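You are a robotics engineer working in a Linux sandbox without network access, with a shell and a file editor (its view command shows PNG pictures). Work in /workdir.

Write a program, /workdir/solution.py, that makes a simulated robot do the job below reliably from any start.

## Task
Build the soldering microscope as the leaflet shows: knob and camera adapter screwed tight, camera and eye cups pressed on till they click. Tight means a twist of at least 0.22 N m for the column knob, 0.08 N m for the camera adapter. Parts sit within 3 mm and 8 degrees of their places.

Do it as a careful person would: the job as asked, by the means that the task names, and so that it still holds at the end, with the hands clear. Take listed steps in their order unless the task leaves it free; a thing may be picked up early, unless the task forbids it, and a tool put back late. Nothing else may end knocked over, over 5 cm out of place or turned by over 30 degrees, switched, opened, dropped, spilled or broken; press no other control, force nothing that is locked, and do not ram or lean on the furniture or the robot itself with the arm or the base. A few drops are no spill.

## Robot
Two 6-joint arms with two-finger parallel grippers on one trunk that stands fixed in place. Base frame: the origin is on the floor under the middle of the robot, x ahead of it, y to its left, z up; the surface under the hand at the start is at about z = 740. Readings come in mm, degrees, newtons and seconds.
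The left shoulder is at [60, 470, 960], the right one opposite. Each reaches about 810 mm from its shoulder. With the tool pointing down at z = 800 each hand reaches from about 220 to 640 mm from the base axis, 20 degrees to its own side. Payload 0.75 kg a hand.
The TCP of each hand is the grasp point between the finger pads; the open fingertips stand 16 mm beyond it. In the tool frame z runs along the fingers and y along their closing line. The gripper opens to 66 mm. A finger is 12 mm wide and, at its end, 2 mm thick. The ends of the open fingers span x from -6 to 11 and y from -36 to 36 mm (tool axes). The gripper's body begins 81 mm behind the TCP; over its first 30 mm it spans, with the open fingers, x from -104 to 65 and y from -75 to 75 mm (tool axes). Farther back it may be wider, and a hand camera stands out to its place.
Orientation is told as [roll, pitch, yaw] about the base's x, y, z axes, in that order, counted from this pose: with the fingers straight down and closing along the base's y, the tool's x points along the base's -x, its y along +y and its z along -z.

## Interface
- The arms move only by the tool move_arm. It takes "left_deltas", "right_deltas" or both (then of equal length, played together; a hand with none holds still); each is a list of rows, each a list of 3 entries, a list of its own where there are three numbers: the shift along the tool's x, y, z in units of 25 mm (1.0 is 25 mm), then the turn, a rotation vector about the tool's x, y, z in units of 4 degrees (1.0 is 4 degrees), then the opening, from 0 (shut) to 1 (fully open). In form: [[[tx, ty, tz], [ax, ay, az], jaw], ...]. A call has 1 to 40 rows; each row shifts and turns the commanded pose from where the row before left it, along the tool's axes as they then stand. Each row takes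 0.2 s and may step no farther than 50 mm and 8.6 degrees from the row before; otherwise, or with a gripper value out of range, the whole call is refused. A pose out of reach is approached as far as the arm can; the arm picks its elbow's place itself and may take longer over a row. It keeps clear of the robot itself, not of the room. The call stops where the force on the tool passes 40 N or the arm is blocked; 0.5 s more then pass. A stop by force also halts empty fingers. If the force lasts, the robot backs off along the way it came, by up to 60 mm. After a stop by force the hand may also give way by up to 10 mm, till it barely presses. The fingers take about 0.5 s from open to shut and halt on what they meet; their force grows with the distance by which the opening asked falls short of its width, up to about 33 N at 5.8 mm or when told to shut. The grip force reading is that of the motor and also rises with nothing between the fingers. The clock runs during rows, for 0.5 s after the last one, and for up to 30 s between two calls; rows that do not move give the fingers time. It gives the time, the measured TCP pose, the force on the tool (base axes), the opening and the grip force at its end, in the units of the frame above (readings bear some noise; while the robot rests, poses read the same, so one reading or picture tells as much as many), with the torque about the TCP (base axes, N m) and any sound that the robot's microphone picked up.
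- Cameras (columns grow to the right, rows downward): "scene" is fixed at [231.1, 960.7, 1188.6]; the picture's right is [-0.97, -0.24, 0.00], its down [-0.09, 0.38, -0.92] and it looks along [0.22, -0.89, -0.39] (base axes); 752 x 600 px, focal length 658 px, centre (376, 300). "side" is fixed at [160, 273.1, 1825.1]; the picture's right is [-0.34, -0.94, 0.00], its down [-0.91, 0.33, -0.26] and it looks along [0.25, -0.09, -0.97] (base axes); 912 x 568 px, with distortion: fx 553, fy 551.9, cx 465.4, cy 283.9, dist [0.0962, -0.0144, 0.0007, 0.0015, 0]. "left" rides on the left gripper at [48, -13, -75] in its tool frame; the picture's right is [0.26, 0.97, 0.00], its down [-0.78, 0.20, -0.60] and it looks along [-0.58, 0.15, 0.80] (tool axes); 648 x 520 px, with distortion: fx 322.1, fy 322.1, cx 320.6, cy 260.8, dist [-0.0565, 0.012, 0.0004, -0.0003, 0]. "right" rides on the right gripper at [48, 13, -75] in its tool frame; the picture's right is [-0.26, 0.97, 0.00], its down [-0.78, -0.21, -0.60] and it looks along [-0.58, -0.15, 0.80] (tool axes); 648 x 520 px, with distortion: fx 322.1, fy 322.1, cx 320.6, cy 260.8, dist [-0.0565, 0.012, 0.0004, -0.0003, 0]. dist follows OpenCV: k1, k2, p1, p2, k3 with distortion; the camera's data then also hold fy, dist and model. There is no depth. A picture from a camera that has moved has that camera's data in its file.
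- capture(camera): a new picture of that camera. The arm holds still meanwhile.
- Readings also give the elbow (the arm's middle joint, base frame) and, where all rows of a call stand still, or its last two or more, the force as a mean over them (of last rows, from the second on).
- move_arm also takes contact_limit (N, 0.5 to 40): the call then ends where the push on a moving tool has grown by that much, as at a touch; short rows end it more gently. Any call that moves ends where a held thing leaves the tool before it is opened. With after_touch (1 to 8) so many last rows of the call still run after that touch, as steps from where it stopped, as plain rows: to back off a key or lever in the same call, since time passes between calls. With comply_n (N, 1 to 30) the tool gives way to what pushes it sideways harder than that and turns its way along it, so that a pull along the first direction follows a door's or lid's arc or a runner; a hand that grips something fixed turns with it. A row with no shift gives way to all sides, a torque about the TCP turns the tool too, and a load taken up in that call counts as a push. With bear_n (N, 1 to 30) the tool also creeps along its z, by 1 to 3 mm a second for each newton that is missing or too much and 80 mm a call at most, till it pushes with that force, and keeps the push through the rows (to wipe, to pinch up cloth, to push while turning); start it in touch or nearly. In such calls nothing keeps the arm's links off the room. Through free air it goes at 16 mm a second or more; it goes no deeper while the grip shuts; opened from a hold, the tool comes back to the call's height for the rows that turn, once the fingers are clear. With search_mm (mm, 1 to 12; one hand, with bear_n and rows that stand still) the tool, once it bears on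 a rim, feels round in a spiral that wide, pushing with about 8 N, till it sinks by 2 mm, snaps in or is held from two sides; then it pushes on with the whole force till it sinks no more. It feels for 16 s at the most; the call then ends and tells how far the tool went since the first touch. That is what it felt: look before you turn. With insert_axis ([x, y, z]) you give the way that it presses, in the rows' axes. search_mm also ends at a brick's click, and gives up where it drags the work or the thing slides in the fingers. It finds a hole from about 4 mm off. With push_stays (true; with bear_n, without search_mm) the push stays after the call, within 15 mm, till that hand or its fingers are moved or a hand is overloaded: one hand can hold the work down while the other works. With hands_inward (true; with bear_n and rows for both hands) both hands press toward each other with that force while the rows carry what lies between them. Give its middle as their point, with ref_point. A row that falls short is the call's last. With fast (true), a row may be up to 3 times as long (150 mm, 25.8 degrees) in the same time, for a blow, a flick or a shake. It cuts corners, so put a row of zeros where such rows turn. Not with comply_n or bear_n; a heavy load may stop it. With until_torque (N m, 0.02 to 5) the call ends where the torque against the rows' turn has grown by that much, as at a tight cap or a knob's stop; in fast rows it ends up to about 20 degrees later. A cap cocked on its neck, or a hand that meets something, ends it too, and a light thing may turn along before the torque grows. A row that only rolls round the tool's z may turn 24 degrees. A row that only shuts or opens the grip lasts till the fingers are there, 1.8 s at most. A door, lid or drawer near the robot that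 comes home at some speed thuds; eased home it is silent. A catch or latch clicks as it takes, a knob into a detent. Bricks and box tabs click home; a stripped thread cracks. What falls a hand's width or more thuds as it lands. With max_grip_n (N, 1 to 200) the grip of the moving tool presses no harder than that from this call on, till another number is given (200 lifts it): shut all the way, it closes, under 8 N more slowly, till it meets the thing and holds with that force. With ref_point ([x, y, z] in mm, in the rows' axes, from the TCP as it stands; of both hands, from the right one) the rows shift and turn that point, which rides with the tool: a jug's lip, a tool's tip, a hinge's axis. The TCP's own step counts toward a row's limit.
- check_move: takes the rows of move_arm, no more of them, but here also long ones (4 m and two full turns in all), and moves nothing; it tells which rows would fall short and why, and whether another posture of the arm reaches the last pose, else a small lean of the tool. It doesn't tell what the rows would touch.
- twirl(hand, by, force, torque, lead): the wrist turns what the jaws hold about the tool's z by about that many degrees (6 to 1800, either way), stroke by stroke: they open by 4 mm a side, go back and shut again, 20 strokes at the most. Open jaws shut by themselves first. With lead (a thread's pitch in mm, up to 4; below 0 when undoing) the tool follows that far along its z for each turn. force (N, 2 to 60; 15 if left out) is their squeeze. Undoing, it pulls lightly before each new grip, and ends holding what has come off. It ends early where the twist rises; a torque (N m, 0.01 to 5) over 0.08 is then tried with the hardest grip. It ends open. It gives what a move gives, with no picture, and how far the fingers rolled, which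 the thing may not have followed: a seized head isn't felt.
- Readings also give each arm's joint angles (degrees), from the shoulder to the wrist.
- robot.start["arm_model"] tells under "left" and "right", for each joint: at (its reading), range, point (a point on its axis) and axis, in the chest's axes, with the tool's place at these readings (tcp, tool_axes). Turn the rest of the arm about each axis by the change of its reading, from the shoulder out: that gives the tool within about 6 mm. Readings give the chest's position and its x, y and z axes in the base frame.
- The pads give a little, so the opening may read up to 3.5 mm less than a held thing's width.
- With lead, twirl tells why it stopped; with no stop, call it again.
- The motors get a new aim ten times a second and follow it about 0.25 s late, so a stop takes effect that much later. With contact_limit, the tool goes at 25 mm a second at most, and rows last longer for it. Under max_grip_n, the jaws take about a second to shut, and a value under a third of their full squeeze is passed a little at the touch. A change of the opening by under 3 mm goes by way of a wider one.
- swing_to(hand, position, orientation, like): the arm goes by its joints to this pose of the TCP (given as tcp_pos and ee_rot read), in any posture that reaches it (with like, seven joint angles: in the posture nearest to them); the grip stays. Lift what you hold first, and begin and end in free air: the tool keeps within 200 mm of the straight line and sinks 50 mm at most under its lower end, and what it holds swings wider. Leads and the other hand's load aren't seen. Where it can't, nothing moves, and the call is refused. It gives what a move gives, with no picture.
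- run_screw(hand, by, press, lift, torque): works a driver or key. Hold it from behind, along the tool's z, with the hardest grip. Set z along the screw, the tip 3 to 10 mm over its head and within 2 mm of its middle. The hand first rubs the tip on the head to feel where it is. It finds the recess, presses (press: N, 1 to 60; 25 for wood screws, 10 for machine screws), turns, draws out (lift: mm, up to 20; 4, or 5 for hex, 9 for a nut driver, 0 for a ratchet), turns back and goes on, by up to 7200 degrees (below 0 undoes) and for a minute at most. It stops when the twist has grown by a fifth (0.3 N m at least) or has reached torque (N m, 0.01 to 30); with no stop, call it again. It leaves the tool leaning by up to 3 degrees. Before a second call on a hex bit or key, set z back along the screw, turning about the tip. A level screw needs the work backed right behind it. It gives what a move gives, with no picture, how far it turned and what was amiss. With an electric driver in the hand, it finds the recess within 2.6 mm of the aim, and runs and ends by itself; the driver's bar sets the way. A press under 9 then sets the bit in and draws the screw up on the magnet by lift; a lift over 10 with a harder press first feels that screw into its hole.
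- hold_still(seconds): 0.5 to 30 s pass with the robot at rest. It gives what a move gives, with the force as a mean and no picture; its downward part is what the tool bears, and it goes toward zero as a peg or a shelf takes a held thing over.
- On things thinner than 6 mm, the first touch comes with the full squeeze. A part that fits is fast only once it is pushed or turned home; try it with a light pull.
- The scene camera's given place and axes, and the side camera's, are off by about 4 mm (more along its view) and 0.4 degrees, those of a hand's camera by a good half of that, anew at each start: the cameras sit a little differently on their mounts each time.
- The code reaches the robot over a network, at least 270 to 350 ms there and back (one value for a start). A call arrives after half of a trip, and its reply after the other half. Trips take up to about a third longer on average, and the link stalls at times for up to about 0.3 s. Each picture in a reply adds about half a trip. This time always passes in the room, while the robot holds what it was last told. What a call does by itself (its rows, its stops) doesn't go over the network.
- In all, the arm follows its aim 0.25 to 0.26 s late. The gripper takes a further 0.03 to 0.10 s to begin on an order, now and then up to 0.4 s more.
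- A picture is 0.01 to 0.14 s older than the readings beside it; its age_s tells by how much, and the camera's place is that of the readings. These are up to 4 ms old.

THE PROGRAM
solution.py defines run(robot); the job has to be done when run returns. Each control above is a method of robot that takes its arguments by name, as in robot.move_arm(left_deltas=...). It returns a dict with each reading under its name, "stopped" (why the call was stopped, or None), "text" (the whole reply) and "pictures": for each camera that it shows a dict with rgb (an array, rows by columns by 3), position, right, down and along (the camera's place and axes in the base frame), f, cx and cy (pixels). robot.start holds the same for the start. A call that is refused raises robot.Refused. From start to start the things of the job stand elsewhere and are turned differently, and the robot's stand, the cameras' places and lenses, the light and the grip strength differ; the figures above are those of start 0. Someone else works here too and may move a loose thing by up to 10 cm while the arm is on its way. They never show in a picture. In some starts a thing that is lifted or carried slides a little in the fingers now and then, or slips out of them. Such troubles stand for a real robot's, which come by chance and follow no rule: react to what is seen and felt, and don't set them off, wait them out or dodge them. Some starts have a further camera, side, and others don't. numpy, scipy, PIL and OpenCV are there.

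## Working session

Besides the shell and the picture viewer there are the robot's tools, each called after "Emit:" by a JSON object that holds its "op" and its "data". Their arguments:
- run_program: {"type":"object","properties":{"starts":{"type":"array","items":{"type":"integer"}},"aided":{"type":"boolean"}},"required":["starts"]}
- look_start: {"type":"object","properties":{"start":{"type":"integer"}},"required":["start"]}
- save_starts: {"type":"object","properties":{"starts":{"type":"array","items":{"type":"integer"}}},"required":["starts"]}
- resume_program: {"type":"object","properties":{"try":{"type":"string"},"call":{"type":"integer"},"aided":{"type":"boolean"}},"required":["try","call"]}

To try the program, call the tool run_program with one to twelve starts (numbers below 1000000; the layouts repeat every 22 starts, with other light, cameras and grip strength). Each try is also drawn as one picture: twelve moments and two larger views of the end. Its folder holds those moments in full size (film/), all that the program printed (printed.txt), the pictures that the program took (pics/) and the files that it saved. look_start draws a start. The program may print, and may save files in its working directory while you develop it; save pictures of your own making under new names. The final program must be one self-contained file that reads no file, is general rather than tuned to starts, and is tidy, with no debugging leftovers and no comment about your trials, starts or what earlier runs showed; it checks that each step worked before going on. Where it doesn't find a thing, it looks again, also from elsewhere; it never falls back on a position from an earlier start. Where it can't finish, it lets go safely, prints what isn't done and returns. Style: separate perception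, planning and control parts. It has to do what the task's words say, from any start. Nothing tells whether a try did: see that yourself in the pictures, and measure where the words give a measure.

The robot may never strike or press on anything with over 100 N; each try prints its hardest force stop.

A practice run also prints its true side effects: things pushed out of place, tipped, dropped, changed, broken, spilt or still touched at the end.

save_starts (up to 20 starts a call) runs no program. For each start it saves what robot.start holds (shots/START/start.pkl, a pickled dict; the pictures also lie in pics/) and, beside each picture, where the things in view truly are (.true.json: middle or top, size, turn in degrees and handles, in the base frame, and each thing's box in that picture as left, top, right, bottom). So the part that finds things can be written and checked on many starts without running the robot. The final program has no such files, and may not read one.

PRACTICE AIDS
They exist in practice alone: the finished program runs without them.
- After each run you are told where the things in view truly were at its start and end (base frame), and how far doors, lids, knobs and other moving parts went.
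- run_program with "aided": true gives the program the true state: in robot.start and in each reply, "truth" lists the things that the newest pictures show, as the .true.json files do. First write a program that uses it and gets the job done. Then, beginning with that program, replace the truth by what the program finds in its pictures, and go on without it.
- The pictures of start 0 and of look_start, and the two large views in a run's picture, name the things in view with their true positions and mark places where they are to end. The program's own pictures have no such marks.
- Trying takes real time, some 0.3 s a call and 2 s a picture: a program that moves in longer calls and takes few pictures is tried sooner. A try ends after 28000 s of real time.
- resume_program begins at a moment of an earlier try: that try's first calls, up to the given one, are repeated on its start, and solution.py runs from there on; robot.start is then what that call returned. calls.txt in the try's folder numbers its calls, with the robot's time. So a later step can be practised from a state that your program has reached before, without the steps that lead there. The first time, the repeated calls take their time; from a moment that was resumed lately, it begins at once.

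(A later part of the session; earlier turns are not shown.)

```bash
cd /workdir && cat src/j_fitting.py src/k_job.py
```

```text
# ======================================================================================
# Control: fitting a part to its mate
# ======================================================================================


class Mating:
    """A part on its way to the pose `goal` at its seat; its places are those of its mouth, in a frame at the mate's entrance."""

    def __init__(self, world, step, goal):
        self.world, self.step, self.thing = world, step, step.thing
        self.mouth = inverse(goal) @ step.goal(world) @ pose(step.mouth)
        self.dip, self.guided = (7.5, 3.0) if step.travel > 40 else (min(5.0, step.travel + 1), min(1.8, 0.55 * step.travel))

    @property
    def gate(self):
        return self.step.goal(self.world) @ pose(self.step.mouth + self.step.travel * UP)

    @property
    def axis(self):
        return self.gate[:3, 2]

    @property
    def state(self):
        return inverse(self.gate) @ self.thing.pose @ self.mouth

    @property
    def aside(self):
        return norm(self.state[:2, 3])

    @property
    def depth(self):
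        return -self.state[2, 3]

    @property
    def height(self):
        """How far the part is from its seat."""
        return self.step.travel - self.depth

    @property
    def is_home(self):
        return abs(self.height) < 2 and self.aside < 2.2 and norm(vec_of(self.state[:3, :3])) < 6

    def has_entered(self, margin=0.0):
        """Whether the mate guides the part, or else the part is so well over it that it may be let go."""
        if self.step.drop > self.step.travel:
            return (self.aside < 0.6 + margin and self.depth > -3.5) or (self.aside < 1.6 and self.depth > 0.6)
        return self.aside < 2.5 + 0.3 * self.depth and self.depth > self.guided + margin

    def place(self, height, aside=(0, 0), turn=None):
        """The part's pose with its mouth at some height over the entrance."""
        return self.gate @ pose((*aside, height), turn) @ inverse(self.mouth)


class Strokes:
    """Turns a part on its thread by arcs about the thread's axis, with a new grip for each."""

    def __init__(self, arm, mating, opening):
        self.arm, self.mating, self.opening = arm, mating, opening
        self.grip, self.turned = inverse(arm.hold.place), 0.0
        self.first, self.last = 0, 0

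    def tool(self, turn):
        sunk = min(self.turned / 360 * self.mating.step.pitch + 0.4, self.mating.step.travel)
        return self.mating.place(-sunk, turn=rot_z(turn)) @ self.grip

    @property
    def at(self):
        return yaw_of(inverse(self.mating.gate) @ self.arm.tool @ inverse(self.grip) @ self.mating.mouth)

    def limit(self, space, way, most):
        """How far the hand can go round one way, in reach and with room."""
        turn, before = 0, self.arm.q
        while abs(turn) < most:
            tool = self.tool(turn + way)
            q, low = space.reach(tool), shifted(tool, -self.mating.step.travel * self.mating.axis)
            if q is None or np.abs(q - before).max() > 26 or awkwardness(q) > 2.8 or room_of(space.field, low[None], self.opening)[0] < LEAST_ROOM:
                break
            turn, before = turn + way, q
        return turn

    def find_range(self, space):
        self.last = self.limit(space, -5, 90)
        self.first = self.limit(space, 5, 115 + self.last)

    def sweep(self, share):
        """The room that the arm takes on a share of its range."""
        tools = [self.tool(turn) for turn in np.linspace(self.first * share, self.last * share, 6)]
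        return [arm_solid(self.arm.hand, self.arm.calibration.rough_joints(tool), tool, self.opening) for tool in tools]

    def arc(self, end, pace):
        """Postures on the way to a turn, at most `pace` degrees apart, and closer where the wrist swings fast."""
        turns = np.linspace(self.at, end, 25)
        postures = self.arm.calibration.rough_joints(np.array([self.tool(turn) for turn in turns]))
        length = np.r_[0, np.cumsum(np.fmax(np.abs(np.diff(turns)) / pace, np.abs(np.diff(postures, axis=0)).max(1) / 13) + 1e-9)]
        return self.arm.postures_along([self.tool(turn) for turn in np.interp(eased(length[-1]) * length[-1], length, turns)])

    def turn(self, press=0.0, pace=6.0, **options):
        """Grips the part and turns it on; returns how far."""
        arm, start = self.arm, self.at
        arm.jaw = 0.0
        arm.push(self.arc(self.last, pace), -press * self.mating.axis, wait=1, **options)
        self.turned += start - self.at
        return start - self.at

    def go_back(self):
        arm, goal = self.arm, self.tool(self.first)
        arm.jaw = self.opening / FULL_OPENING
        arm.follow(self.arc(self.first, 7.0), wait=1)
        for _ in range(2):
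            if norm(twist_between(goal, arm.tool)[:3]) > 3.5:
                note("  back", twist_between(goal, arm.tool)[:3], arm.stopped or "")
                arm.learn(goal, 0.5)
                RunUp(arm, goal, self.mating.axis).to(goal)


class Fitting(Mating):
    """One hand brings the part that it holds home, while the other watches or holds the work."""

    def __init__(self, handler, arm, step, goal):
        super().__init__(handler.world, step, goal)
        self.handler, self.shop, self.arm = handler, handler.shop, arm
        self.helper, self.run_up, self.name = None, None, step.kind.name
        arm.sounds.clear()

    def tool(self, height, aside=(0, 0)):
        return self.place(height, aside) @ inverse(self.arm.hold.place)

    @property
    def has_clicked(self):
        return self.arm.sounds[-1:] in (["snap"], ["click"])

    def look(self, shaken=False):
        self.handler.look(self.arm, self.helper, shaken)

    def hover(self):
        """Brings the part's mouth close over its mate, and the other hand's camera beside it."""
        self.shop.go(self.arm, [self.tool(height) for height in (30, 45)])
        self.look()
        tell(self, "above", FIT)
        self.helper = self.shop.watch(self.arm, self.gate[:3, 3] + 8 * self.axis)
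        self.run_up = RunUp(self.arm, self.tool(0), self.axis)
        for height, gain in ((15, 0.9), (4, 0.7)):
            self.run_up.to(self.tool(height))
            self.arm.learn(self.tool(height), gain)
            self.look()
            tell(self, "hover", FIT)

    def enter(self):
        """Dips the part's mouth at its mate till it goes in."""
        step, random = self.step, np.random.default_rng(0)
        for attempt in range(14):
            aside = random.normal(size=2) * 0.06 * attempt * (step.drop < step.travel)
            self.run_up.to(self.tool(-self.dip, aside))
            tell(self, "try", aside)
            if self.has_entered(0.4) or attempt % 3 == 1:
                self.look(shaken=True)
                tell(self, "look", FIT)
                if self.has_entered(0.04 * attempt * (step.drop > step.travel)):
                    return
            self.arm.learn(self.tool(0, aside), 0.6, self.axis)
        raise Setback(f"the {self.name} does not go in")

    def slide_home(self):
        """Lowers the part along its mate in short moves, backing off where it sticks; tells whether it stayed on it."""
        arm, step, sticks = self.arm, self.step, 0
        while self.height > 4 and sticks < 3:
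            depth = min(self.depth + 20, step.travel - 1)
            arm.press(self.tool(-depth), step=6.0)
            tell(self, "slid")
            if self.depth < depth - 5 or self.aside > 4:
                sticks += 1
                arm.press(self.tool(2 - self.depth, self.state[:2, 3] / 2))
                self.look(shaken=True)
                tell(self, "stuck", FIT)
                if self.depth < 6 or self.aside > 8:
                    return False
            elif depth == step.travel - 1:
                break
        for _ in range(2 * (sticks < 3)):
            if self.height > step.drop + 0.3:
                arm.press(self.tool(-step.travel - 1.5), -3 * self.axis)
                tell(self, "pressed")
        return True

    def insert(self):
        for _ in range(3):
            self.enter()
            if self.slide_home():
                return True
            self.arm.glide(shifted(self.arm.tool, max(self.depth + 8, 0) * self.axis), 6.0)
        raise Setback(f"the {self.name} sticks")

    def touch(self):
        """Centres the part over a mate that may hold it from the first touch on, and sets it on lightly."""
        for _ in range(4):
            self.run_up.to(self.tool(4))
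            tell(self, "hop")
            miss = self.aside
            self.arm.learn(self.tool(4), 0.6)
            if miss < 0.6:
                break
        self.look()
        tell(self, "look", FIT)
        self.run_up.to(self.tool(-1.5))
        tell(self, "touch")
        self.look(shaken=True)
        tell(self, "look", FIT, yaws())

    def snap(self):
        """Presses the part on, harder each time, till it clicks; tells whether it did, or is fully on all the same."""
        arm, self.thing.is_caught = self.arm, True
        for force in (0, 4, 7, 10, 13):
            if self.has_clicked:
                return True
            arm.press(self.tool(-self.step.travel), -force * self.axis)
            tell(self, "press", force)
            if not self.has_clicked:
                self.look(shaken=True)
                tell(self, "look", FIT, yaws())
            if self.aside > 4:
                self.thing.is_caught = False
                raise Setback(f"the {self.name} has slid off its seat")
        return self.has_clicked or self.height < 1.5

    def screw(self):
        """Turns the part down its thread; tells whether its twist has then stopped three strokes running.

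        A bearer that would turn along is held by the other hand or else pressed on its seat.
        """
        arm, step, self.helper, self.thing.is_caught = self.arm, self.step, None, True
        strokes, press, stops = Strokes(arm, self, self.handler.moves[arm.hand].opening), 0.0, 0
        if step.on is not None:
            strokes.find_range(self.shop.space(arm, alone=True))
            press = 14.0 * (not self.handler.steady(arm.partner, step.on.thing, map(strokes.sweep, (1.0, 0.7, 0.4, 0.0))))
        if arm.partner.jaw > 0:
            self.shop.park(arm.partner)
        strokes.find_range(self.shop.space(arm))
        note("range", strokes.first, strokes.last, press)
        if strokes.first - strokes.last < 20:
            raise Setback(f"there is no room to turn the {self.name}")
        strokes.turn(max(press, 2.0))
        tell(self, "turn")
        while stops < 3 and strokes.turned < 360 * (step.travel / step.pitch + 3):
            strokes.go_back()
            turned = strokes.turn(press, 3.0 if stops else 6.0, until_torque=step.twist + 0.08)
            tell(self, "turn", strokes.turned, turned, arm.opening, arm.torque * 100, yaws(arm))
            if self.handler.is_empty(arm):
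                return False
            stops = 1 + stops * (turned < 10) if "torque" in (arm.stopped or "") else 0
        self.strokes = strokes
        return stops == 3

    def confirm(self):
        """Looks at the part that was let go, if need be from elsewhere too, and makes sure that it sits in its place."""
        arm, step, thing = self.arm, self.step, self.thing
        for turn in (None, 40, -40):
            thing.pose = self.place(-step.travel)
            thing.allow(spread(1.5, 2.0))
            if turn is not None:
                sight = rot_z(turn) @ unit((thing.middle - shoulder(arm.hand)) * [1, 1, 0]) - 0.6 * UP
                self.shop.face(arm, thing.middle, np.add((130, 180, 250), thing.kind.radius), sight)
            fit = self.shop.look(arm, [thing], self.helper, shaken=True)
            tell(self, "left", FIT, yaws())
            if fit.support(thing) > 0.6 and self.is_home:
                return
        tilts = [None] + [rot_vec(rot_z(turn) @ (10, 0, 0)) for turn in (0, 90, 180, 270)]
        places = [self.place(height, turn=tilt) for height in np.linspace(-step.travel, 0, 3) for tilt in tilts]
        if best_place(thing, places, spread(2.5, 4.0), fit.views, self.world) < 0.5:
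            raise self.handler.lose(thing, "is not in its place")
        tell(self, "found")
        thing.is_caught = step.locks and self.aside < 2.5 and self.depth > -1
        raise Setback(f"the {self.name} does not sit right")

    def bring_home(self):
        """Puts the part on its mate and makes it fast; tells whether that seems done."""
        if not self.thing.is_caught:
            self.hover()
            if not self.step.locks:
                return self.insert()
            self.touch()
        return self.snap() if self.step.clicks else self.screw()

    def run(self):
        try:
            is_fast = self.bring_home()
        except Slip:
            if self.aside > 10 or self.depth < -8:
                raise
            is_fast = self.has_clicked or not self.step.locks
        for arm in (self.arm, self.arm.partner):
            if arm.jaw == 0 or arm.hold is not None:
                self.handler.let_go(arm)
        self.confirm()
        if not is_fast or (self.step.clicks and self.arm.sounds[-1:] == ["pop"]):
            self.thing.is_caught = True
            raise Setback(f"the {self.name} is not fast")
        self.thing.seat_on(self.step.bearer(self.world), self.place(-self.step.travel))
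# ======================================================================================
# The job: building step by step
# ======================================================================================


class Builder:
    """Takes the steps of the leaflet one by one, and tries again after a setback."""

    ATTEMPTS, STRAIGHT = 8, {FOCUS_ARM: 0.7, HEAD: 1.5, RING_LIGHT: 0.9}

    def __init__(self, robot):
        self.shop, self.steps = Workshop(robot), leaflet_steps()
        self.world, self.arms, self.handler = self.shop.world, self.shop.arms, Handler(self.shop)
        self.troubles, self.move = (Setback, robot.Refused, np.linalg.LinAlgError), None

    def plan(self, step):
        """The next carry for a step: of the handiest part of its kind, or else of a part that is in the way."""
        things = [t for t in self.world.loose() if t.kind is step.kind]
        if not things:
            raise Setback(f"no {step.kind.name} has been found")
        planners = [self.shop.planner(thing) for thing in things]
        move = min((planner.plan(step) for planner in planners), key=lambda option: option[0])[1]
        move = move or next(filter(None, (planner.make_way(step) for planner in planners)), None)
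        if move is None:
            raise self.handler.lose(things[0], "seems to lie where no hand can take it")
        return move

    def take_again(self, step):
        """Takes hold of a part that sits on its mate, but not yet fast; returns the arm."""
        thing, goal = step.thing, step.goal(self.world)
        height = apply(inverse(goal), thing.middle)[2] - thing.kind.middle[2]
        thing.pose = goal @ pose(np.clip(height, 0, step.travel) * UP)
        thing.allow(spread((0.5, 0.5, 1.0), 0.7))
        move = self.move = self.shop.planner(thing).in_place(HANDS, strokes=step.pitch > 0)
        if move is None:
            raise Setback(f"no hand can take hold of the {thing.kind.name} again")
        arm = self.shop.take_arm(move.hand)
        arm.hold = Hold(thing, self.handler.close_on(arm, move, lambda: self.shop.look(arm, [thing], shaken=True)), move.contact)
        return arm

    def carry(self, step):
        """Carries a part for a step to its seat, by way of the bench if need be."""
        if step.thing is not None and step.thing.is_caught:
            return Fitting(self.handler, self.take_again(step), step, step.goal(self.world)).run()
        for _ in range(8):
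            move = self.move = self.plan(step)
            note("==", move.thing.kind.name, move.hand, move.is_final, move.width, angle_between((move.goal @ move.grip)[:3, 2], -UP))
            arm = self.handler.pick(move)
            if arm is not None and move.is_final:
                step.thing = move.thing
                return Fitting(self.handler, arm, step, move.goal).run()
            if arm is not None:
                self.handler.set_down(arm, move.goal)
        raise Setback(f"the {step.kind.name} does not get to its place")

    def free_hands(self, step):
        """Gets the hands free after a setback; a part that is held and not fast goes back on the bench."""
        handler = self.handler
        for arm in sorted(self.arms.values(), key=lambda arm: arm.held is not None):
            if arm.held is not None and handler.is_empty(arm):
                handler.lose(arm.held, "has fallen")
                arm.hold = None
            if arm.held is not None and not arm.held.is_caught:
                arm.relax()
                arm.glide(shifted(arm.tool, step.way_out(self.world, arm.held, 20.0)))
                self.shop.park(arm.partner)
                handler.look(arm)
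                handler.set_down(arm, self.shop.planner(arm.held).put_away(arm.hand, arm.hold.place, handler.moves[arm.hand].opening))
            elif arm.jaw == 0 or arm.held is not None or self.shop.space(arm).gap(arm.q) < 5:
                handler.let_go(arm)

    def find_strays(self, step, attempt):
        """Looks for parts that went astray: round where they were, and then, if the step needs one, all over the table."""
        point, self.handler.astray = self.handler.astray, None
        if point is not None:
            self.shop.search(point, 45 * attempt)
            note("searched", [t.kind.name for t in self.world.parts if t.pose is None])
        if any(t.kind is step.kind and t.pose is None for t in self.world.parts):
            self.shop.search(None, 70 * (attempt + 1))
            note("surveyed", [t.kind.name for t in self.world.parts if t.pose is None])

    def do(self, step):
        for attempt in range(self.ATTEMPTS):
            try:
                self.move = None
                if attempt:
                    self.free_hands(step)
                self.find_strays(step, attempt)
                return self.carry(step)
            except self.troubles as trouble:
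                note("SETBACK", trouble)
                print(f"Trying again: {trouble}.")
                if self.move is not None and self.move.thing.pose is not None:
                    self.move.thing.shunned.append(self.move)
        raise Setback(f"the {step.kind.name} could not be fitted")

    def set_straight(self):
        """Turns back the parts that have swung on their seats during the work."""
        for _ in range(3):
            self.shop.review()
            swung = [step for kind, most in self.STRAIGHT.items() for step in self.steps
                     if step.kind is kind and abs(step.swing(self.world)) > most]
            note("review", FIT, [round(step.swing(self.world), 1) for step in self.steps if step.kind in self.STRAIGHT], yaws())
            if not swung:
                return
            for step in swung:
                try:
                    self.handler.straighten(step)
                except self.troubles as trouble:
                    note("SETBACK", trouble)
                    print(f"Trying again: {trouble}.")
                    self.free_hands(step)

    def build(self):
        self.shop.take_stock()
        for step in self.steps:
            self.do(step)
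        self.set_straight()

    def leave(self):
        """Lets go safely, takes the hands away and tells what is not done."""
        undone = [step for step in self.steps if step.thing is None or not step.thing.seated]
        actions = [functools.partial(self.free_hands, step) for step in undone[:1]]
        for action in actions + [functools.partial(self.shop.park, arm) for arm in self.arms.values()]:
            try:
                if self.world.fixtures is not None:
                    action()
            except self.troubles as trouble:
                print(f"While taking the hands away: {trouble}.")
        print(f"Not fitted: {', '.join(step.kind.name for step in undone)}." if undone else "The microscope is built.")


def run(robot):
    builder = Builder(robot)
    try:
        builder.build()
    except builder.troubles as trouble:
        print(f"Giving up: {trouble}.")
    builder.leave()
```

```bash
cd /workdir && cat src/e_paths.py src/h_scene.py
```

```text
# ======================================================================================
# Planning: reach, clearance, routes and places to look from
# ======================================================================================

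SAFE_LOW = np.array([-170.0, -60.0, 32.0, -165.0, 12.0, -165.0])
SAFE_HIGH = np.array([170.0, 69.2, 150.0, 165.0, 120.0, 165.0])
PARKED = np.array([-22.0, -8.0, 84.0, 0.0, 92.0, 0.0])
TRAVEL_GAP = 24.0
JOINT_REACH = np.array([9.0, 9.0, 7.0, 2.5, 3.5, 2.0])


class Setback(Exception):
    """A step went wrong in a way that another attempt may mend."""


class Slip(Setback):
    """A part has left the fingers."""


def aimed(hand, point, lean, swing_=0.0, roll=0.0):
    """Tool axes that lean away from the shoulder by `lean`, swung about the vertical and rolled."""
    away = point - shoulder(hand)
    return rot_z(math.degrees(math.atan2(away[1], away[0])) + swing_) @ rot_y(-lean) @ TOOL_DOWN @ rot_z(roll)


def awkwardness(q):
    """Cost of postures near the arm's limits or near a stretched elbow or wrist; infinite beyond them."""
    room = np.minimum(q - SAFE_LOW, SAFE_HIGH - q)
    cost = (np.maximum(1 - room / [20, 7, 25, 70, 22, 60], 0) ** 2) @ [1, 2, 2, 1, 2, 1]
    return np.where((room > 0).all(-1), cost, np.inf)


def least(measure, poses, points, margins=1.0):
    """For each pose, the least distance that `measure` gives for some points carried by it, in shares of margins."""
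    count = max(1, 30000 // len(points))
    return np.concatenate([np.zeros(0)] + [(measure(carried(poses[first:first + count], points)) / margins).min(1)
                                           for first in range(0, len(poses), count)])


def between(start, end):
    """Postures some millimetres apart on the joints' straight way, both ends included."""
    return np.linspace(start, end, 3 + int(norm((end - start) * JOINT_REACH) / 7))


class Space:
    """The room as one arm meets it, with its fingers at some opening and perhaps a load (points, tool frame)."""

    MARKS = np.array([(0, 0, 16.0), (0, 75, -100), (0, -75, -100), (-100, 0, -110)])

    def __init__(self, calibration, field, opening=FULL_OPENING, load=None):
        self.calibration, self.hand, self.field = calibration, calibration.hand, field
        self.skin = np.concatenate([both_fingers(FINGER_SKIN[::2], opening), BODY_SKIN, WRIST_SKIN] + ([] if load is None else [load]))

    def reach(self, T):
        """Joint readings for a tool pose, or None where the arm cannot take it with room to spare."""
        q = self.calibration.joints(T)
        return q if q is not None and (q > SAFE_LOW).all() and (q < SAFE_HIGH).all() else None

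    def gaps(self, postures):
        """Least distance of the arm, the hand and its load from the obstacles in each posture, and where the hand is."""
        tools, links = self.calibration.bodies(np.asarray(postures))
        gaps = np.minimum(least(self.field.coarse, tools, self.skin), self.field.coarse(links).min(1))
        return gaps, carried(tools, self.MARKS)

    def gap(self, q):
        return self.gaps([q])[0][0]

    def exits(self, q):
        """Postures that withdraw the hand from where it is, without turning it."""
        T = self.calibration.tool(q)
        inward = unit((shoulder(self.hand) - T[:3, 3]) * [1, 1, 0])
        ways = [UP, -T[:3, 2], UP - T[:3, 2]] + [rot_z(turn) @ inward + rise * UP for turn in (0, 80, -80) for rise in (0.15, 1)]
        postures = self.calibration.rough_joints(np.array([T] + [shifted(T, far * unit(way)) for way in ways for far in (35, 80, 150, 250)]))
        return q + (postures[1:] - postures[0])[np.abs(postures[1:] - postures[0]).max(1) < 75]

    def route(self, start, goal):
        """Close postures from start to goal that keep the best clearance to be had, and their gaps; None if there are none."""
        ends = np.array([start, goal])
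        raised = [(a[0], lift, bend, *b[3:]) for a, b, lift, bend in itertools.product(ends, ends, (-15, 8, 28), (65, 95))]
        vias = np.concatenate([self.exits(start), self.exits(goal), raised])
        nodes = np.r_[ends, vias[(vias > JOINT_LOW + 2).all(1) & (vias < JOINT_HIGH - 2).all(1) & (vias[:, 4] > 8) & (vias[:, 2] > 25)]]
        own, marks = self.gaps(ends)

        @functools.cache
        def along(a, b):
            gaps, places = self.gaps(between(nodes[a], nodes[b]))
            return gaps, np.linalg.norm(places[:, None] - marks, axis=-1).mean(-1)

        for wanted, slope in ((TRAVEL_GAP, 0.16), (15.0, 0.06), (9.0, 0.0)):
            def is_free(a, b):
                gaps, away = along(min(a, b), max(a, b))
                return (gaps >= np.minimum((own - 3 + slope * away).min(1), wanted)).all()

            lengths = np.linalg.norm((nodes[:, None] - nodes) * JOINT_REACH, axis=-1) + 60
            for _ in range(250):
                before, path = dijkstra(lengths, indices=0, return_predecessors=True)[1], [1]
                while path[0] > 0:
                    path.insert(0, before[path[0]])
                if path[0] < 0:
                    break
                legs = list(zip(path, path[1:]))
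                blocked = [leg for leg in legs if not is_free(*leg)]
                if not blocked:
                    postures = np.concatenate([between(nodes[a], nodes[b]) for a, b in legs])
                    return postures, self.gaps(postures)[0]
                lengths[tuple(np.transpose(blocked))] = 0
                lengths[:, [node for node in path[1:-1] if not is_free(node, node)]] = 0
        return None

    def lookouts(self, point, distances, direction, near, obstacles=None):
        """Free postures, not far from `near`, whose camera sees a point clear of the fingers along some direction.

        If obstacles are given, none of them may hide the point but from close to it.
        """
        mount = self.calibration.mount
        sight = mount[:3, :3] @ unit([0, -0.36, 1])
        axes = np.array([aimed(self.hand, point, *angles)
                         for angles in itertools.product(range(-10, 101, 10), (-60, -40, -20, 0, 20, 40, 60), range(-180, 180, 30))])
        tools = np.tile(np.eye(4), (len(distances), len(axes), 1, 1))
        tools[..., :3, :3], tools[..., :3, 3] = axes, [point - axes @ (sight * distance + mount[:3, 3]) for distance in distances]
        postures = self.calibration.rough_joints(tools)
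        askew = np.degrees(np.arccos(np.clip(axes @ sight @ unit(direction), -1, 1)))
        costs = askew / 12 + np.nan_to_num(np.abs(postures - near).sum(-1)) / 130 + awkwardness(postures)
        costs += np.subtract(distances, distances[0])[:, None] / 50
        best = np.argsort(costs, axis=None)[:min(600, np.isfinite(costs).sum())]
        for T in tools.reshape(-1, 4, 4)[best[self.gaps(postures.reshape(-1, 6)[best])[0] > TRAVEL_GAP]] if len(best) else ():
            eye = apply(T, mount[:3, 3])
            sights = unit(point + corners((-8, 8), (-8, 8), (0, 12)) - eye)
            if obstacles is None or (obstacles.cast(eye, sights)[0] > norm(point - eye) - 45).mean() > 0.7:
                yield self.reach(T)
# ======================================================================================
# Control: taking the arms round the room, and looking
# ======================================================================================


class Workshop:
    """The two arms and what they know of the table."""

    def __init__(self, robot):
        self.robot, self.world = robot, World()
        self.arms = {hand: Arm(robot, hand) for hand in HANDS}
        for hand, arm in self.arms.items():
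            arm.partner = self.arms[OTHER[hand]]

    def space(self, arm, alone=False):
        """The room as an arm meets it now, or would without the other."""
        load = None if arm.held is None else apply(arm.hold.place, arm.held.kind.skin)
        field = self.world.field([arm.held], [] if alone else [arm.partner.solid])
        return Space(arm.calibration, field, max(arm.opening, arm.jaw * FULL_OPENING), load)

    def try_to_go(self, arm, postures, space=None):
        """Takes an arm to the first of some joint postures to which it has a free route; tells whether it had."""
        space = space or self.space(arm)
        routes = (space.route(arm.q, q) for q in itertools.islice((q for q in postures if q is not None), 4))
        route = next(filter(None, routes), None)
        if route is not None:
            arm.travel(*route)
            if arm.stopped:
                raise Setback(f"the {arm.hand} arm was stopped on its way: {arm.stopped}")
        return route is not None

    def go(self, arm, tools):
        """Takes the tool to the first of some poses that leaves it room, or else to the roomiest."""
        space = self.space(arm)
        postures = [q for q in map(arm.calibration.joints, tools) if q is not None]
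        if not self.try_to_go(arm, sorted(postures, key=lambda q: -min(space.gap(q), 17.0)), space):
            raise Setback(f"the {arm.hand} arm finds no free way")

    def face(self, arm, point, distances, direction, near=None, unhidden=True):
        """Points a hand's camera at a point; tells whether that could be done."""
        space = self.space(arm)
        obstacles = Solid.union([self.world.obstacles([arm.held, arm.partner.held]), arm.partner.solid]) if unhidden else None
        return self.try_to_go(arm, space.lookouts(point, distances, direction, arm.q if near is None else near, obstacles), space)

    def park(self, arm):
        """Takes an arm out of the way, if it has a free route."""
        return np.abs(arm.q - PARKED).max() < 6 or self.try_to_go(arm, [PARKED])

    def take_arm(self, hand):
        """The arm of that side, with the other one out of its way."""
        arm = self.arms[hand]
        if not (self.park(arm.partner) or (self.park(arm) and self.park(arm.partner))):
            raise Setback(f"the {arm.partner.hand} arm finds no way out")
        return arm

    def shot(self, arm):
        """A picture from a hand's camera, with what both arms hide in it."""
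        view, other = arm.picture(), arm.partner
        camera = inverse(arm.tool @ arm.calibration.mount)
        view.blockers = finger_blockers(camera @ arm.tool, arm.opening) + finger_blockers(camera @ other.tool, other.opening)
        view.blockers += other.solid.subset(np.s_[2:]).placed(camera).bounding_planes()
        return arm, view, arm.q

    def look(self, arm, things=(), helper=None, earlier=(), shaken=False):
        """Takes pictures, and fits the hands' cameras, what the first holds, the assembly and the given things to them."""
        seated = sorted(self.world.seated(), key=lambda t: t.solid.distance(arm.tool[None, :3, 3], 999)[0])
        shots = [self.shot(a) for a in (arm, helper) if a is not None]
        near = [thing for top in [*things, *seated[:4]] for thing in top.stack if thing is not self.world.stand]
        return self.interpret(shots, list(dict.fromkeys(near)), earlier, shaken)

    def interpret(self, shots, things=(), earlier=(), shaken=False):
        """Fits cameras and things to new shots and earlier views, and learns from that where the arms truly are."""
        world, (holder, first, posture), marks = self.world, shots[0], [self.world.mat, self.world.stand, *things]
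        world.steady(shaken)
        changes = [arm.calibration.place(view, q) for arm, view, q in shots]
        views, hold = [view for _, view, _ in shots] + list(earlier), holder.hold
        before = {mover: mover.pose for mover in [world.stand, *world.seated(), *things, *views]}

        def run_fit():
            for mover, where in before.items():
                mover.pose = where
            if hold is not None:
                hold.ready(first.pose @ inverse(holder.calibration.mount))
            return Fit(views, marks + [holder.held] * (hold is not None), world, holder.held).run()

        fit = run_fit()
        for thing in world.seated():
            if has_swung(thing, fit):
                before.update({rider: rider.pose for rider in world.seated() if thing in rider.stack})
                world.steady(shaken)
                fit = run_fit()
        if hold is not None:
            if hold.has_slipped(fit, holder.calibration.mount):
                fit = run_fit()
            hold.take_in(fit, holder.calibration.mount)
        placed = False
        for (arm, view, _), change in reversed(list(zip(shots, changes))):
            found, expected = fit.tally(marks, [view])
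            placed = found > max(25, 0.5 * expected) or (placed and fit.support(holder.held, views[1:]) > 0.5)
            if placed:
                arm.calibration.learn(change, twist_between(before[view], view.pose), view.cov, fit.cov_of(view))
                view.cov = fit.cov_of(view)
            else:
                view.pose = before[view]
        keep_what_shows(fit, [thing for thing in (world.stand, *world.parts) if thing in before], before)
        if hold is not None:
            holder.held.pose = holder.calibration.tool(posture) @ hold.place
        return fit

    def watch(self, holder, point):
        """Brings the other hand's camera to where it sees a point from aside of the holder's line of sight."""
        helper, across = holder.partner, unit(holder.tool[:3, 1] * [1, 1, 0])
        natural = unit((point - shoulder(helper.hand)) * [1, 1, 0])
        direction = unit(across * np.sign(across @ natural) + natural) - 0.4 * UP
        return helper if self.face(helper, point, (150, 190, 250, 320), direction) else None

    def locate_stand(self):
        """Finds the mat with the stand on it; its pose then anchors everything else."""
        pictures = {name: picture for name, picture in self.robot.start["pictures"].items() if name not in HANDS}
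        for _ in range(3):
            views = [View(picture) for picture in pictures.values()]
            where = find_mat(views)
            if where is not None:
                both = Thing(MAT_WITH_STAND, where, spread((8, 8, 0), (0, 0, 1.5)))
                Fit(views, [both], self.world).run()
                self.world.mat.pose = self.world.stand.pose = both.pose
                return
            pictures = {name: self.robot.capture(camera=name)["pictures"][name] for name in pictures}
        raise Setback("the mat is not in sight")

    def sweep(self, arm, spots, turn=0.0):
        """Shots from above of some points of the bench, each from its distance and from a side of its own."""
        shots = []
        for index, (point, distance) in enumerate(spots):
            direction = unit(point - shoulder(arm.hand)) * [0.5, 0.5, 0] + rot_z(140 * index + turn) @ [0.25, 0, -1]
            if self.face(arm, point, (distance, distance + 70), direction, unhidden=False):
                shots.append(self.shot(arm))
        return shots

    def survey(self, turn=0.0):
        """Looks over the whole table with both hands; returns the views."""
        views = []
        for hand in HANDS:
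            arm, side = self.take_arm(hand), SIDE[hand]
            spots = [((0, 40 * side), 360), ((-50, 0), 330)]
            for row, y in enumerate((80, 200, 320, 450)):
                spots += [((x, y * side), 265 + x / 8) for x in (-140, 20, 180)[::1 - 2 * (row % 2)]]
            shots = self.sweep(arm, [(apply(self.world.mat.pose, (*spot, 15)), distance) for spot, distance in spots], turn)
            if not arm.calibration.is_mounted:
                arm.calibration.mount = fit_mount(hand, [(view, arm.opening) for _, view, _ in shots[::3]])
                arm.calibration.is_mounted = True
                for _, view, _ in shots:
                    view.blockers = finger_blockers(inverse(arm.calibration.mount), arm.opening)
            views += [self.interpret([shot]).views[0] for shot in shots]
        return views

    def take_stock(self):
        """Finds all that is on the table, with the arms kept well above it meanwhile."""
        world = self.world
        self.locate_stand()
        behind = apply(world.stand.pose, (COLUMN_X + 90, 0, 0))[0]
        world.clutter = [Solid.of(box((190, 1300), (-1200, 1200), (TABLE_Z, TABLE_Z + 85), WOOD)
                                  + box((behind, 1300), (-1200, 1200), (TABLE_Z, TABLE_Z + 280), WOOD))]
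        world.map_fixtures()
        views = self.survey()
        world.clutter = []
        finder = Finder(views, world)
        finder.find_leaflet()
        finder.find_cloths()
        for thing, guess in finder.find(world.parts).items():
            if guess.lift:
                world.clutter.append(Solid.of(tube(16, -guess.lift, -0.5, WOOD, at=thing.pose[:3, 3])))
        world.map_fixtures()

    def review(self):
        """Looks at the assembly with both hands, from either side of its front."""
        point, arms = apply(self.world.stand.pose, (30, 0, 150)), []
        for arm in self.arms.values():
            arm.jaw = 1.0
            if self.face(arm, point, (290, 340, 400), (0.8, -0.45 * SIDE[arm.hand], -0.4), unhidden=False):
                arms.append(arm)
        if not arms:
            raise Setback("no hand gets a view of the microscope")
        return self.interpret([self.shot(arm) for arm in arms], self.world.seated(), shaken=True)

    def planner(self, thing, further=()):
        return Planner(self.world, {hand: arm.calibration for hand, arm in self.arms.items()}, thing, further=further)

    def search(self, point=None, turn=0.0):
        """Looks for the parts that have gone astray, round a point or else all over the table."""
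        world = self.world
        for arm in self.arms.values():
            arm.jaw = 1.0
        if point is None:
            views = self.survey(turn)
        else:
            arm = self.take_arm(min(HANDS, key=lambda hand: norm(point - shoulder(hand))))
            spots = [(np.r_[point[:2], TABLE_Z + 20] + rot_z(turn + angle) @ (55, 0, 0), 270) for angle in (0, 90, 180, 270)]
            views = [self.interpret([shot]).views[0] for shot in self.sweep(arm, spots, turn)]
        if views:
            for thing in world.loose():
                world.loosen(thing)
                nearest = sorted(views, key=lambda view: norm(view.eye - thing.middle))[:4]
                where, fit = thing.pose, Fit(nearest, [thing], world).run(rough=False)
                if fit.support(thing) < 0.6:
                    thing.pose = None if fit.misses(thing) else where
            Finder(views, world).find([t for t in world.parts if t.pose is None])
```

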